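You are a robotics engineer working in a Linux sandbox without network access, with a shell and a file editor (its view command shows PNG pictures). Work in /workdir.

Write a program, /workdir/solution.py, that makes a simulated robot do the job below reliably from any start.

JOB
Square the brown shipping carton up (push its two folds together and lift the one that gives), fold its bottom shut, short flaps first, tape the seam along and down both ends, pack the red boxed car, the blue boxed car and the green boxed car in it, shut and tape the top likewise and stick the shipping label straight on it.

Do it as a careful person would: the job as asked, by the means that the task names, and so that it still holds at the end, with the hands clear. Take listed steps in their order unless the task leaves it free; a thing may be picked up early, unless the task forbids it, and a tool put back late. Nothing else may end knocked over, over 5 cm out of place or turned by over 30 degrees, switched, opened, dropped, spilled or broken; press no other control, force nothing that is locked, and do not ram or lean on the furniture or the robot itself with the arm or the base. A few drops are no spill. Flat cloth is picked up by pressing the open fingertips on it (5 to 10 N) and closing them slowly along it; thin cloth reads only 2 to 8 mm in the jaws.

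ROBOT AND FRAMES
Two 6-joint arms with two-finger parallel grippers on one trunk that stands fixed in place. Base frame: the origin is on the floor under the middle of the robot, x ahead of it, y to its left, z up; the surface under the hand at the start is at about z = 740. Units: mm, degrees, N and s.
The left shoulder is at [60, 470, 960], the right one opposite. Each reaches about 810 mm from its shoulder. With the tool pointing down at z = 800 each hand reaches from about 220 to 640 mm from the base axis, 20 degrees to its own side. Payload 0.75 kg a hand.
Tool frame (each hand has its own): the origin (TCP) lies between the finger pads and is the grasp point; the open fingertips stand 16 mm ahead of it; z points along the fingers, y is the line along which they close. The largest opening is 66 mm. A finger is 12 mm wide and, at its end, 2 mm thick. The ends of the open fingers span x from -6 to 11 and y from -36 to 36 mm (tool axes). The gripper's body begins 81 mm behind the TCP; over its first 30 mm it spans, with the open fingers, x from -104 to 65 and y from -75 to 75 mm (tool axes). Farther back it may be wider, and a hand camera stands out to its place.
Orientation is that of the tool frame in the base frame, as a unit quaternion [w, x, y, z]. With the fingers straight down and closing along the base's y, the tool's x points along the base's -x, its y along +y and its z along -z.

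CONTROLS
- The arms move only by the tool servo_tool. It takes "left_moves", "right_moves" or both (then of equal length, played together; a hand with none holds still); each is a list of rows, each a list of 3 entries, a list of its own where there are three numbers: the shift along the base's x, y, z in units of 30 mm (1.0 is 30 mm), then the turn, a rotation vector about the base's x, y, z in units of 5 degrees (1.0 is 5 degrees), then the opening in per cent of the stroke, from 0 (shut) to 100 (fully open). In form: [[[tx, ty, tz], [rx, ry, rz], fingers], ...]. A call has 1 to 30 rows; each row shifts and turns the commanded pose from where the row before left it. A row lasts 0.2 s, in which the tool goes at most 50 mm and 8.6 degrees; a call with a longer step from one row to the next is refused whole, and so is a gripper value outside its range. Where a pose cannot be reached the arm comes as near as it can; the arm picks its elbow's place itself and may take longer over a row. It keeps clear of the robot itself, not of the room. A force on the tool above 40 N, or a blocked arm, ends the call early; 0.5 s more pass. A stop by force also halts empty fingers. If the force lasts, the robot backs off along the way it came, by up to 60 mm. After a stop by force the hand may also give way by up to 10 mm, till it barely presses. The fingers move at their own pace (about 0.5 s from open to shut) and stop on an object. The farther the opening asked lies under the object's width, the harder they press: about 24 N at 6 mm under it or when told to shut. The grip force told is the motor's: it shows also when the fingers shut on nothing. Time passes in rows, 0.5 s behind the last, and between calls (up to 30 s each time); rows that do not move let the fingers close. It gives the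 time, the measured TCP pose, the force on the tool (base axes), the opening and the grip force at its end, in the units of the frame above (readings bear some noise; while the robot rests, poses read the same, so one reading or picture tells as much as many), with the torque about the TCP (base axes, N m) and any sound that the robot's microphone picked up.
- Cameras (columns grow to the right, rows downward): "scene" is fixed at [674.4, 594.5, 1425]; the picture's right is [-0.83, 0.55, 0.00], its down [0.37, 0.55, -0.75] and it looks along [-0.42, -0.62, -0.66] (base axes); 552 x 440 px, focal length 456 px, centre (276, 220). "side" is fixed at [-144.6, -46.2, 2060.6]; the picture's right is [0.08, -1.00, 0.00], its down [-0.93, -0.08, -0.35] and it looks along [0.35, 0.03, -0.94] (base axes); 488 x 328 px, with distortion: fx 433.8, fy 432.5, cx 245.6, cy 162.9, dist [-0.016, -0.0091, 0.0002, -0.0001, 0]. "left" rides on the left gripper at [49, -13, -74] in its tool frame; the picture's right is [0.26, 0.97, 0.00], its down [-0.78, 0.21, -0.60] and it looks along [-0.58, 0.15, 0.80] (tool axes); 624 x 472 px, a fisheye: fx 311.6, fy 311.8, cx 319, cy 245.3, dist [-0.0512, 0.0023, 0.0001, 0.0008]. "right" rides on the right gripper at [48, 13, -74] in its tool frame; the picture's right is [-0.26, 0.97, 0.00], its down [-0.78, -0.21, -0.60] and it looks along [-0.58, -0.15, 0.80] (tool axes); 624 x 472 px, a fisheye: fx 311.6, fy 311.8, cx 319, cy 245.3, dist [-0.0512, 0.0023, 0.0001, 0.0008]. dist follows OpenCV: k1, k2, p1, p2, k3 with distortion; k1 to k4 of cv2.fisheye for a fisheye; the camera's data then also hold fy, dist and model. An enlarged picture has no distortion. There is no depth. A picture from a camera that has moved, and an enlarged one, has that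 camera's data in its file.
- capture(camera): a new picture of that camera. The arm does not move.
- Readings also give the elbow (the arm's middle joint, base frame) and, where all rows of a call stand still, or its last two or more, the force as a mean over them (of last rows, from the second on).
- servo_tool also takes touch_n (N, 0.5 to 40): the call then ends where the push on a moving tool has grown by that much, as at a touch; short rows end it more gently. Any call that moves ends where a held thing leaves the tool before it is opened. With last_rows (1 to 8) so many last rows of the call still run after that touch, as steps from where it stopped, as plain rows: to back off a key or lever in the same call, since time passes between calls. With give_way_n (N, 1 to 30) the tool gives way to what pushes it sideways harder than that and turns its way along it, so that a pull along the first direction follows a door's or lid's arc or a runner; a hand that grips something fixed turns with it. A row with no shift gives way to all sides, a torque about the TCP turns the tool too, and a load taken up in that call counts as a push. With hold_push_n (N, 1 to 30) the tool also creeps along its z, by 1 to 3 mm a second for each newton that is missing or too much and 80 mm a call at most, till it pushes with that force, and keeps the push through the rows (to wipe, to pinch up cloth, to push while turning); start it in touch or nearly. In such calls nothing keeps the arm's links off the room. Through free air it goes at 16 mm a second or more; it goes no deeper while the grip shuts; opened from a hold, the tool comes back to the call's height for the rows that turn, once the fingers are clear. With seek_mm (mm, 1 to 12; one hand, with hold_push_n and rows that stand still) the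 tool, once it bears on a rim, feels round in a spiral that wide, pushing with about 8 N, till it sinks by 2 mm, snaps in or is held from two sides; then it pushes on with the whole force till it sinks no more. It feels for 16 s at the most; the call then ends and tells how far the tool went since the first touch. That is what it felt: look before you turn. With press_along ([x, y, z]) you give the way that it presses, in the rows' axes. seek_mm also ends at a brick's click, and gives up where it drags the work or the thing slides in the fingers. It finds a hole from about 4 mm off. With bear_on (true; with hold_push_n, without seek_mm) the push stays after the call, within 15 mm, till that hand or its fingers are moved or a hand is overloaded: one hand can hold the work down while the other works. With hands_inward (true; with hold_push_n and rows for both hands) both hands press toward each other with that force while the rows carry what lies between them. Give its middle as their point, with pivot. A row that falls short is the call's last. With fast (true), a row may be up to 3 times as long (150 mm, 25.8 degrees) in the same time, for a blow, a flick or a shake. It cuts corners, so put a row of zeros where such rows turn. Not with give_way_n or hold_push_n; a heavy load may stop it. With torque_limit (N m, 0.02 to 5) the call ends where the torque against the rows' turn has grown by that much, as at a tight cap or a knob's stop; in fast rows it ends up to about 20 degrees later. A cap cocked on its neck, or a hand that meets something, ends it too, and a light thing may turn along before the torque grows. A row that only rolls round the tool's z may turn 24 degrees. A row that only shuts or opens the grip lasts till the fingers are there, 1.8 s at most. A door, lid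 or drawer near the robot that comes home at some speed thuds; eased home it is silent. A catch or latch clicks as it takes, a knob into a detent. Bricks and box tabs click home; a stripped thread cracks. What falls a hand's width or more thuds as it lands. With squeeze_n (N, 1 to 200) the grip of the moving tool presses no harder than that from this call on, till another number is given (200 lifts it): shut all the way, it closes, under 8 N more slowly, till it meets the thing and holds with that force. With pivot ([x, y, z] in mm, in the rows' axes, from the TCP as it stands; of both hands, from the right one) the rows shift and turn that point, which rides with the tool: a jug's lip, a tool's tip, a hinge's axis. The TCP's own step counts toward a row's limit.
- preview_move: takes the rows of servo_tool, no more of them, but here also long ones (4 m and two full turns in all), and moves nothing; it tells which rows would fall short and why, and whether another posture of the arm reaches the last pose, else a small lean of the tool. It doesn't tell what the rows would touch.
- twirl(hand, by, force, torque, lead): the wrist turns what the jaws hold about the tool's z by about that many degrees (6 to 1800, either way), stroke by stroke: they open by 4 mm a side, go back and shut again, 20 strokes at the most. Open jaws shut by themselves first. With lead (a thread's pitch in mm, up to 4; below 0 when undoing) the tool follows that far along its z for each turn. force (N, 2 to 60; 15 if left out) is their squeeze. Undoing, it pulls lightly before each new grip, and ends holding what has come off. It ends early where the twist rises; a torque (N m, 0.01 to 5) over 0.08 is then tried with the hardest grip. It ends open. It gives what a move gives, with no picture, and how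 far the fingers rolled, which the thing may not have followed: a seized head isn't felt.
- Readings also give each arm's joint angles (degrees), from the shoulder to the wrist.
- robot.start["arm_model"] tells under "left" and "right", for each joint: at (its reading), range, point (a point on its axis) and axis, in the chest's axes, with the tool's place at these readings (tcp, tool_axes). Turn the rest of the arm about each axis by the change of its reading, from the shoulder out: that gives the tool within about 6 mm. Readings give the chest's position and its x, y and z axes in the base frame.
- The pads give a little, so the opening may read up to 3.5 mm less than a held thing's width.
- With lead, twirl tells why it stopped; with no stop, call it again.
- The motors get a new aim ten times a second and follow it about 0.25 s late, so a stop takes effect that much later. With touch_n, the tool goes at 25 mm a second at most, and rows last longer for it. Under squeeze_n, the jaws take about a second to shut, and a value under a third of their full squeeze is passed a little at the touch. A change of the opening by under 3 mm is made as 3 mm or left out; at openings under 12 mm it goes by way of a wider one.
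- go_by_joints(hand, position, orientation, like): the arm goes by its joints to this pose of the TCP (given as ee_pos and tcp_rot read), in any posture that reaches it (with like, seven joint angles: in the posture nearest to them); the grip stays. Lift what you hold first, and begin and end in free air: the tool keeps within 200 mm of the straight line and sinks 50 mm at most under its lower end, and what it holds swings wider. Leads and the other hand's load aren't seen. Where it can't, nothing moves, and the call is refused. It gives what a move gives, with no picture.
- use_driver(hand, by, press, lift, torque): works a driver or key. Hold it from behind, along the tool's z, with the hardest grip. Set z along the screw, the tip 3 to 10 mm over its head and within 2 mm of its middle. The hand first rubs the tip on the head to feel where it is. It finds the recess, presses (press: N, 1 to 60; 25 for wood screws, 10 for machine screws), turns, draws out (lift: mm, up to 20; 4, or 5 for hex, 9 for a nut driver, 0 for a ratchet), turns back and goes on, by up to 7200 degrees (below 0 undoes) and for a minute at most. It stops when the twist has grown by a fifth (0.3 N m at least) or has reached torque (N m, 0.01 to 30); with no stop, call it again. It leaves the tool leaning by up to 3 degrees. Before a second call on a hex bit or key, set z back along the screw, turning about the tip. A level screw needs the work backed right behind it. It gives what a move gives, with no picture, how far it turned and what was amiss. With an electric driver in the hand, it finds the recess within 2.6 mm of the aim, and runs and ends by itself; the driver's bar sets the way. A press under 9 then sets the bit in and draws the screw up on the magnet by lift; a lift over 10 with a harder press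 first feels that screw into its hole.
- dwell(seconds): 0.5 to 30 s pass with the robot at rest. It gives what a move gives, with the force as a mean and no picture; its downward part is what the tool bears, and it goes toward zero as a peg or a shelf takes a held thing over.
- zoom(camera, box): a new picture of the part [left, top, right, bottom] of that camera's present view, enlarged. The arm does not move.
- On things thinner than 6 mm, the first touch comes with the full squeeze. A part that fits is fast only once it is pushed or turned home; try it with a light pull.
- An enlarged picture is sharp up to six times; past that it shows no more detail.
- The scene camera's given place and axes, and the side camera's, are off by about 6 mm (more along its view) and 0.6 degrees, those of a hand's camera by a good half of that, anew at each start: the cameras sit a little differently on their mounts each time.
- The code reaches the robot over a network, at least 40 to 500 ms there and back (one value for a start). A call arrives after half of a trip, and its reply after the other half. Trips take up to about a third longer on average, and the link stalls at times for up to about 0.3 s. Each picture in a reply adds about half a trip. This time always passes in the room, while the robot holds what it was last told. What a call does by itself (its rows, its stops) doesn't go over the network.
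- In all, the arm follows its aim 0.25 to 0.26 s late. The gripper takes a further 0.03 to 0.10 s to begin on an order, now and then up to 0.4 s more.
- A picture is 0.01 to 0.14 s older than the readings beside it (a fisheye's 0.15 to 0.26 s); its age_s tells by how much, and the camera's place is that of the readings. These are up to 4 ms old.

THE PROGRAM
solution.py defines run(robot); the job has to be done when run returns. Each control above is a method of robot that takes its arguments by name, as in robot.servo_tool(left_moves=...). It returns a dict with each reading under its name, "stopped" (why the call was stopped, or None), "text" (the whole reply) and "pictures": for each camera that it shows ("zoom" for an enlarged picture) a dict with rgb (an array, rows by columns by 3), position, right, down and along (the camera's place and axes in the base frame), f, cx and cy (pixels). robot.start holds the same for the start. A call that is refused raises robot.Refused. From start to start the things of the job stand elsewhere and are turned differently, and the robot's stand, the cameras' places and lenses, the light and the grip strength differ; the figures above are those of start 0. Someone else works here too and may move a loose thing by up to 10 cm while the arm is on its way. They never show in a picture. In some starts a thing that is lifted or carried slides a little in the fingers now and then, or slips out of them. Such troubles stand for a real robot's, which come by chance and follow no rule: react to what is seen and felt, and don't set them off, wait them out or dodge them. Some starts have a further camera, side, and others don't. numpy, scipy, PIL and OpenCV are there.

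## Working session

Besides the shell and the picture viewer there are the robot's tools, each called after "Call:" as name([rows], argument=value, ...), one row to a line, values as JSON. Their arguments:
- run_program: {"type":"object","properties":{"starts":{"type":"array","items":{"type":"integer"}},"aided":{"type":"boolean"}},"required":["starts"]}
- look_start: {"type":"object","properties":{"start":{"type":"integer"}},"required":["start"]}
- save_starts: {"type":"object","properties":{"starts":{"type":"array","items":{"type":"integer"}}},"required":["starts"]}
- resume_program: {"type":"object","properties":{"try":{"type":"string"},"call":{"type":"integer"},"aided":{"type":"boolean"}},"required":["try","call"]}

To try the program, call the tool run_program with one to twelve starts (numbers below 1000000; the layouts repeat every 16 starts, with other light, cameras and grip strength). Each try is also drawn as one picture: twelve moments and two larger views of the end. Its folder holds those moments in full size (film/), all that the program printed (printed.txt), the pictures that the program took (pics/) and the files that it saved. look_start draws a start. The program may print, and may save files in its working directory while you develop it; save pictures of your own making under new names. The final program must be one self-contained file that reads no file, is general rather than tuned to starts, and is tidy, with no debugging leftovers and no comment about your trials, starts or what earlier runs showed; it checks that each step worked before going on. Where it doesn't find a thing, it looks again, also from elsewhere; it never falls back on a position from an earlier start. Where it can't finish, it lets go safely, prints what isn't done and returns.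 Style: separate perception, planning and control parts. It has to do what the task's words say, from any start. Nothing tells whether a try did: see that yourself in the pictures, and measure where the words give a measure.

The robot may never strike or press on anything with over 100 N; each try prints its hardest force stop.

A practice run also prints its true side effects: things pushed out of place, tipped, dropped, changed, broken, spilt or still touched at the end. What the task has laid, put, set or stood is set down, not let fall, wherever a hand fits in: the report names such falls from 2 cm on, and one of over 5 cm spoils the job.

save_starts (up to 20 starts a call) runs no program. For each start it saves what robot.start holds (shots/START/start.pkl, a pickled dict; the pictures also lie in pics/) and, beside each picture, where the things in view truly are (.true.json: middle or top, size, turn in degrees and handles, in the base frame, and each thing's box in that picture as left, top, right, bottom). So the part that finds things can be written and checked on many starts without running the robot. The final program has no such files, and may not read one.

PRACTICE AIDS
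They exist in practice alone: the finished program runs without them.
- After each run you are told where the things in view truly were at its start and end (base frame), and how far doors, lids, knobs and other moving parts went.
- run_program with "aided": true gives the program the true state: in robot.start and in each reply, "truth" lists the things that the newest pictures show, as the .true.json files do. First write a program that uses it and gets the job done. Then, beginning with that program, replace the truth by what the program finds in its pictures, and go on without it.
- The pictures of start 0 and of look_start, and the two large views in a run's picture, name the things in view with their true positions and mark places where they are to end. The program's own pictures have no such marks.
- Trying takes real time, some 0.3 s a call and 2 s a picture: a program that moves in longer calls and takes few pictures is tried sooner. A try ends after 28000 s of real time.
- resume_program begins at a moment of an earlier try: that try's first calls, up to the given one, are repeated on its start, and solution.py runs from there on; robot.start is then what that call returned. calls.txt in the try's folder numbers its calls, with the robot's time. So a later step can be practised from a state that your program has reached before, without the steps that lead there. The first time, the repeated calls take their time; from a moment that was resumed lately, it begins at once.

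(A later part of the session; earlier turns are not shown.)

View /workdir/m1.png

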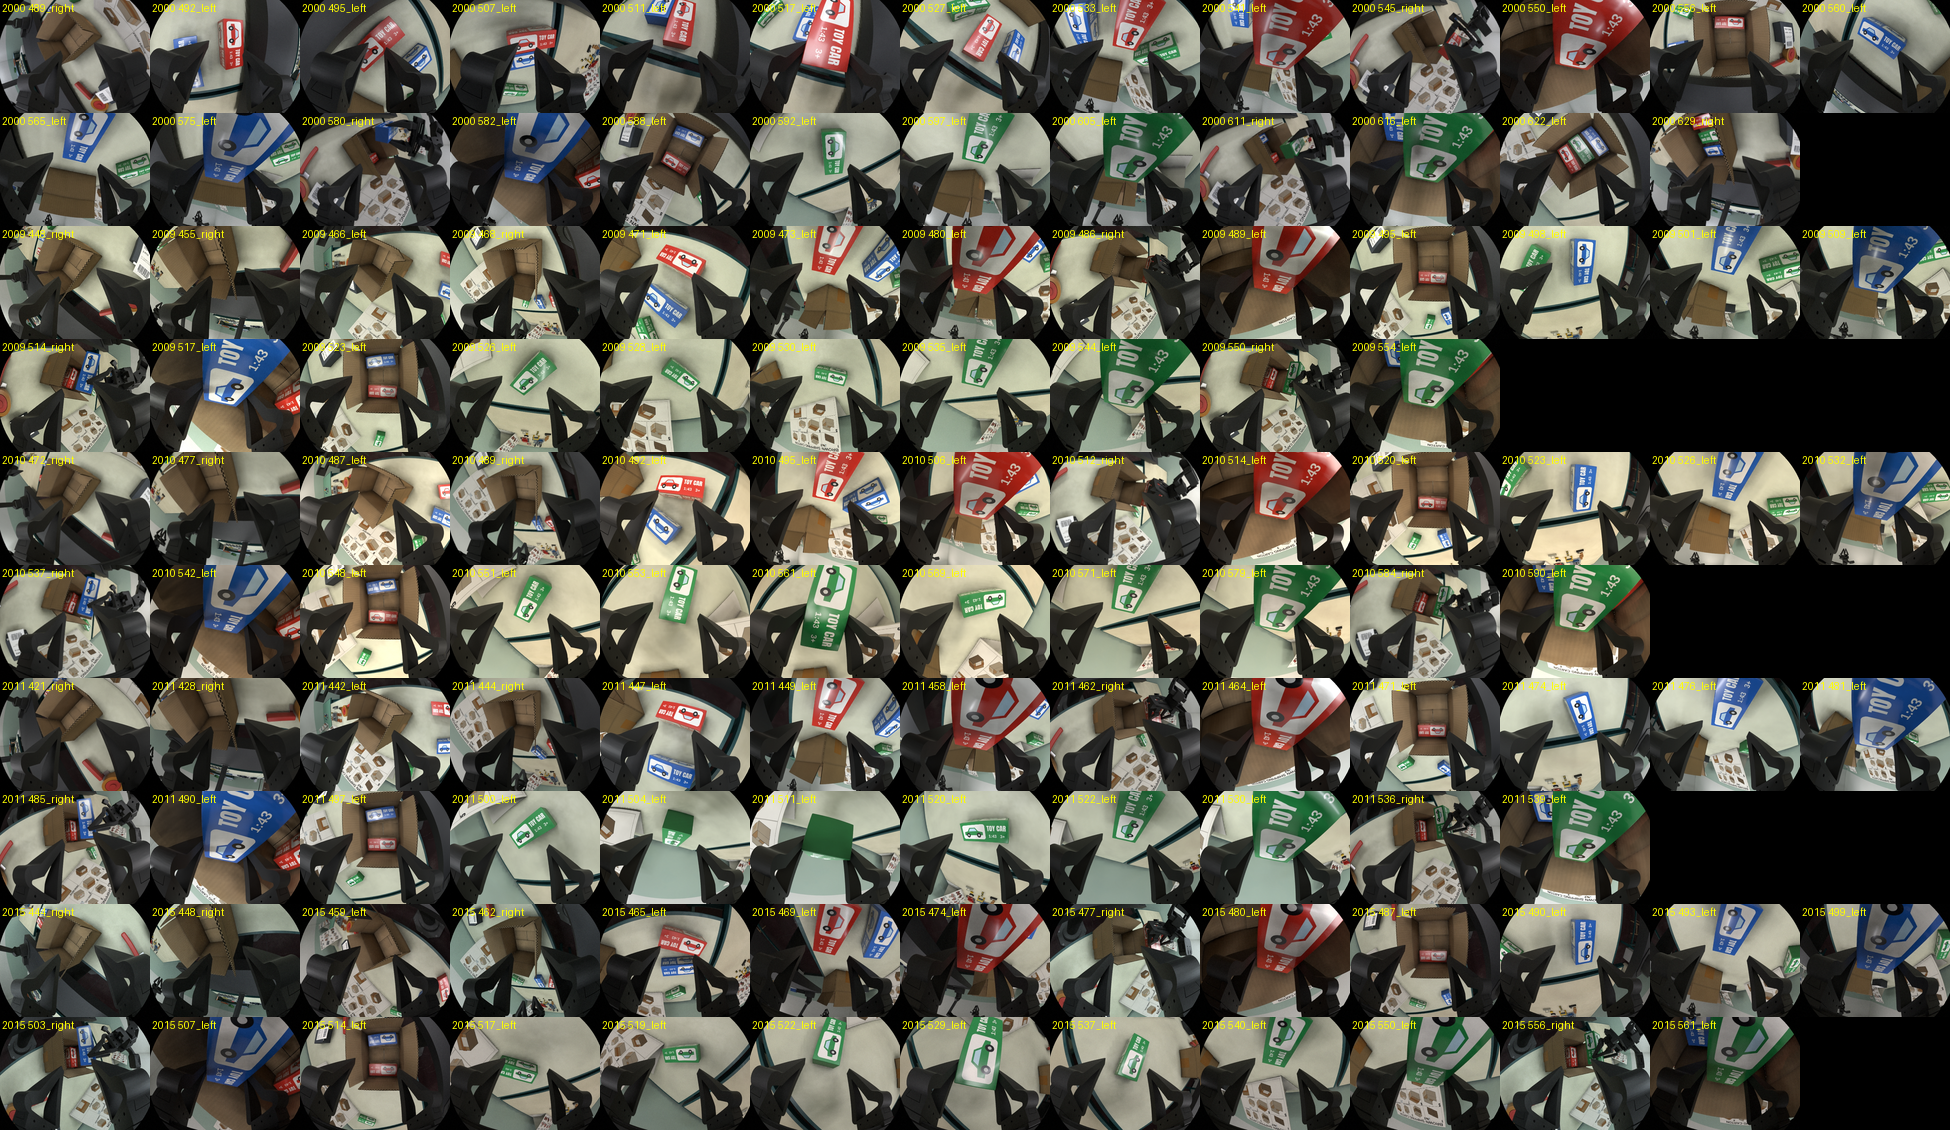

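View /workdir/m2.png

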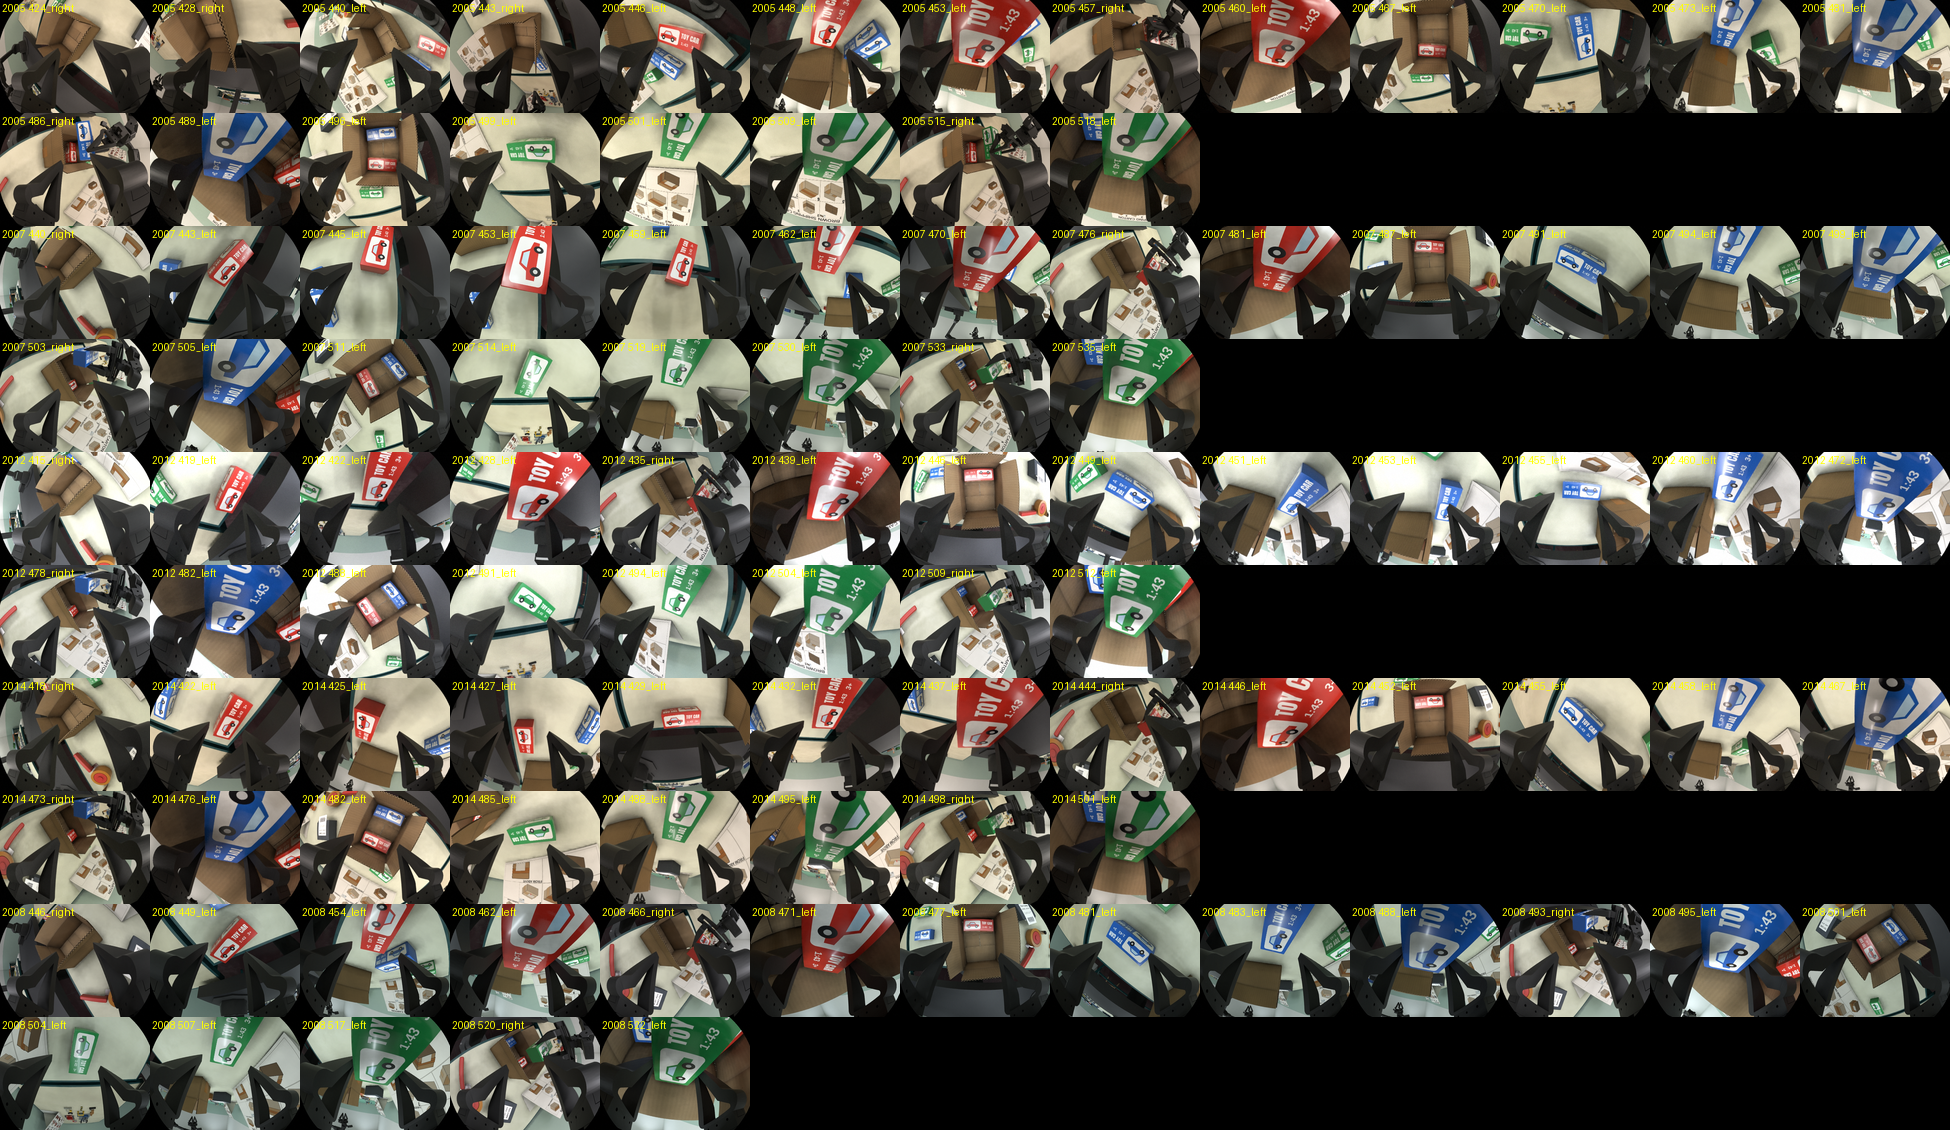

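```bash
cd /workdir && md5sum solution.py runs/14[0-2]_start*/solution.py | cut -c1-32 | sort | uniq -c && sed -n 1,30p solution.py && echo ---- && grep -n -i "truth\|open(\|pickle\|\.json\|imwrite\|\.save(\|debug\|TODO\|trial\|earlier run\|start [0-9]\|layout\|time\.sleep" solution.py; echo ---; grep -n "print(" solution.py; grep -n "^# =\|^# -\|^class " solution.py | head -70; ls runs | sort -n | head -8
```

```text
     17 455f7e27bf56be05a05e4fb9c585527c
"""Sets up a shipping carton, tapes its bottom, packs three boxed cars, tapes its top and labels it.

Geometry, kinematics and the camera model come first. Perception fits the things' shapes to pictures. Planning
turns their poses into steps for the hands and finds room for the arms. Control (Arm, Rig) drives the soft arms
along such steps. Watch keeps track of the things, and Job does the stages in turn and checks each one.

Lengths are in mm, angles in degrees and forces in N; poses are in the base frame unless told otherwise.
"""
from collections import namedtuple
from copy import copy
from functools import partial
from itertools import product

import cv2
import numpy as np
from scipy import ndimage
from scipy.optimize import least_squares, minimize
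from scipy.spatial.distance import cdist
from scipy.spatial.transform import Rotation

# ---------------------------------------------------------------- geometry

EX, EY, EZ = np.eye(3)


def vec(*values):
    return np.array(values, float)


def lattice(*axes):
----
---
2957:            print(f"Gave up {name}: {trouble}. Not done: " + "; ".join(name for name, _ in stages[number:]))
2961:                print(f"The hands are not clear: {further}")
2963:    print("The carton is packed, taped and labelled.")
21:# ---------------------------------------------------------------- geometry
85:class Pose:
131:# ---------------------------------------------------------------- arm kinematics
228:class ArmErrors:
258:# ---------------------------------------------------------------- camera model
260:class View:
338:# ---------------------------------------------------------------- perception: colours and edges
448:# ---------------------------------------------------------------- perception: the flat carton
546:# ---------------------------------------------------------------- perception: fitting shapes to pictures
708:# ---------------------------------------------------------------- perception: the things' shapes
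738:# ---------------------------------------------------------------- perception: the standing carton
833:# ---------------------------------------------------------------- planning: room and routes
835:class Box:
882:class Room:
990:# ---------------------------------------------------------------- planning: postures
1051:# ---------------------------------------------------------------- planning: steps and obstacles
1168:# ---------------------------------------------------------------- planning: squaring
1269:# ---------------------------------------------------------------- planning: flaps
1271:class Flap:
1343:# ---------------------------------------------------------------- planning: turning the carton over
1389:# ---------------------------------------------------------------- planning: taping
1462:# ---------------------------------------------------------------- planning: packing
1528:# ---------------------------------------------------------------- planning: the label
1584:# ---------------------------------------------------------------- control
1592:class Trouble(Exception):
1596:class Arm:
1697:class Rig:
1920:# ---------------------------------------------------------------- looking: what stands where
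1935:class Watch:
2137:# ---------------------------------------------------------------- the job
2162:class Job:
002_start0
003_start0
004_start2
005_start2
006_start8
006_start9
007_start4
008_start4
```

```bash
cd /workdir && for d in runs/001* runs/002_start0 runs/003_start0; do echo == $d; [ -d $d ] && wc -l $d/solution.py $d/calls.txt && head -12 $d/solution.py | cut -c1-140; done 2>/dev/null; python3 - <<'EOF'
from PIL import Image
import glob
fs=sorted(glob.glob('runs/140_start2000/film/*.png'))
im=Image.new('RGB',(1500,500))
for i,k in enumerate((0,5,7)):
    im.paste(Image.open(fs[k]).convert('RGB').crop((70,170,320,400)).resize((500,460),Image.LANCZOS),(500*i,0))
im.save('m.png')
EOF
```

```text
== runs/001*
== runs/002_start0
 15 runs/002_start0/solution.py
  6 runs/002_start0/calls.txt
 21 total
import numpy as np
from PIL import Image
def run(robot):
    print([m for m in dir(robot) if not m.startswith('_')])
    def z(cam, box, name):
        r = robot.zoom(camera=cam, box=box)
        p = r['pictures']['zoom']
        print(name, {k:v for k,v in p.items() if k!='rgb'}, p['rgb'].shape)
        Image.fromarray(p['rgb']).save(name+'.png')
    z('side',[205,10,365,110],'leaf')
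    z('side',[280,100,400,220],'tape')
    z('right',[0,20,200,220],'tape_r')
== runs/003_start0
 195 runs/003_start0/solution.py
  32 runs/003_start0/calls.txt
 227 total
import numpy as np
import cv2
from scipy.spatial.transform import Rotation
from scipy.optimize import least_squares
from scipy import ndimage

# ---------------------------------------------------------------- geometry

EX, EY, EZ = np.eye(3)


def vec(*values):
```

View /workdir/m.png

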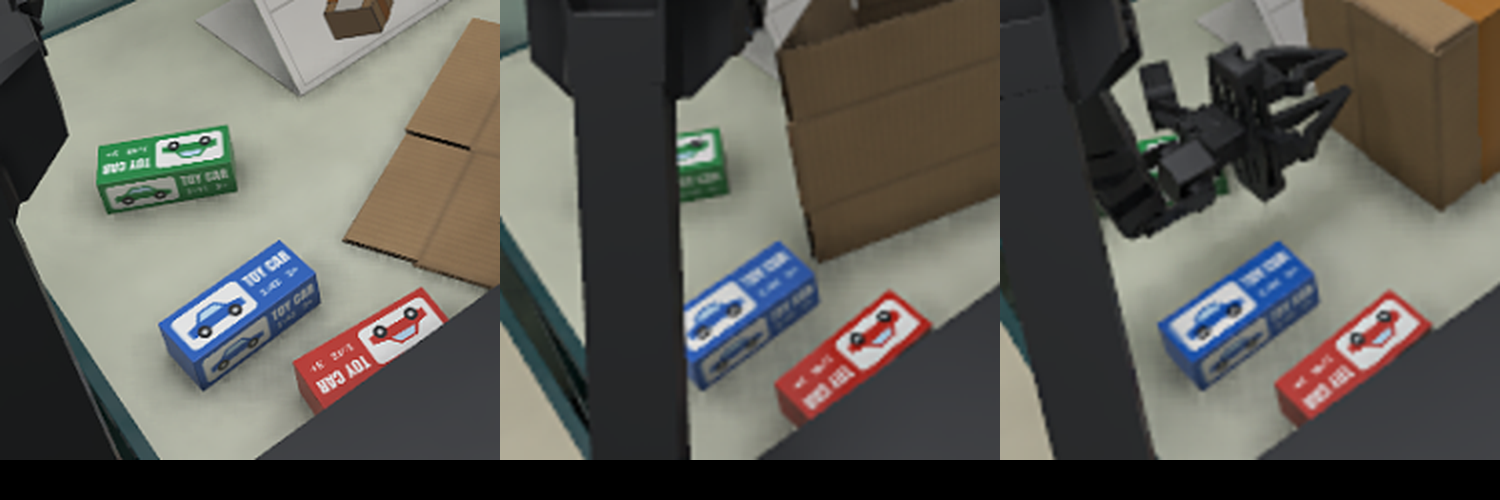

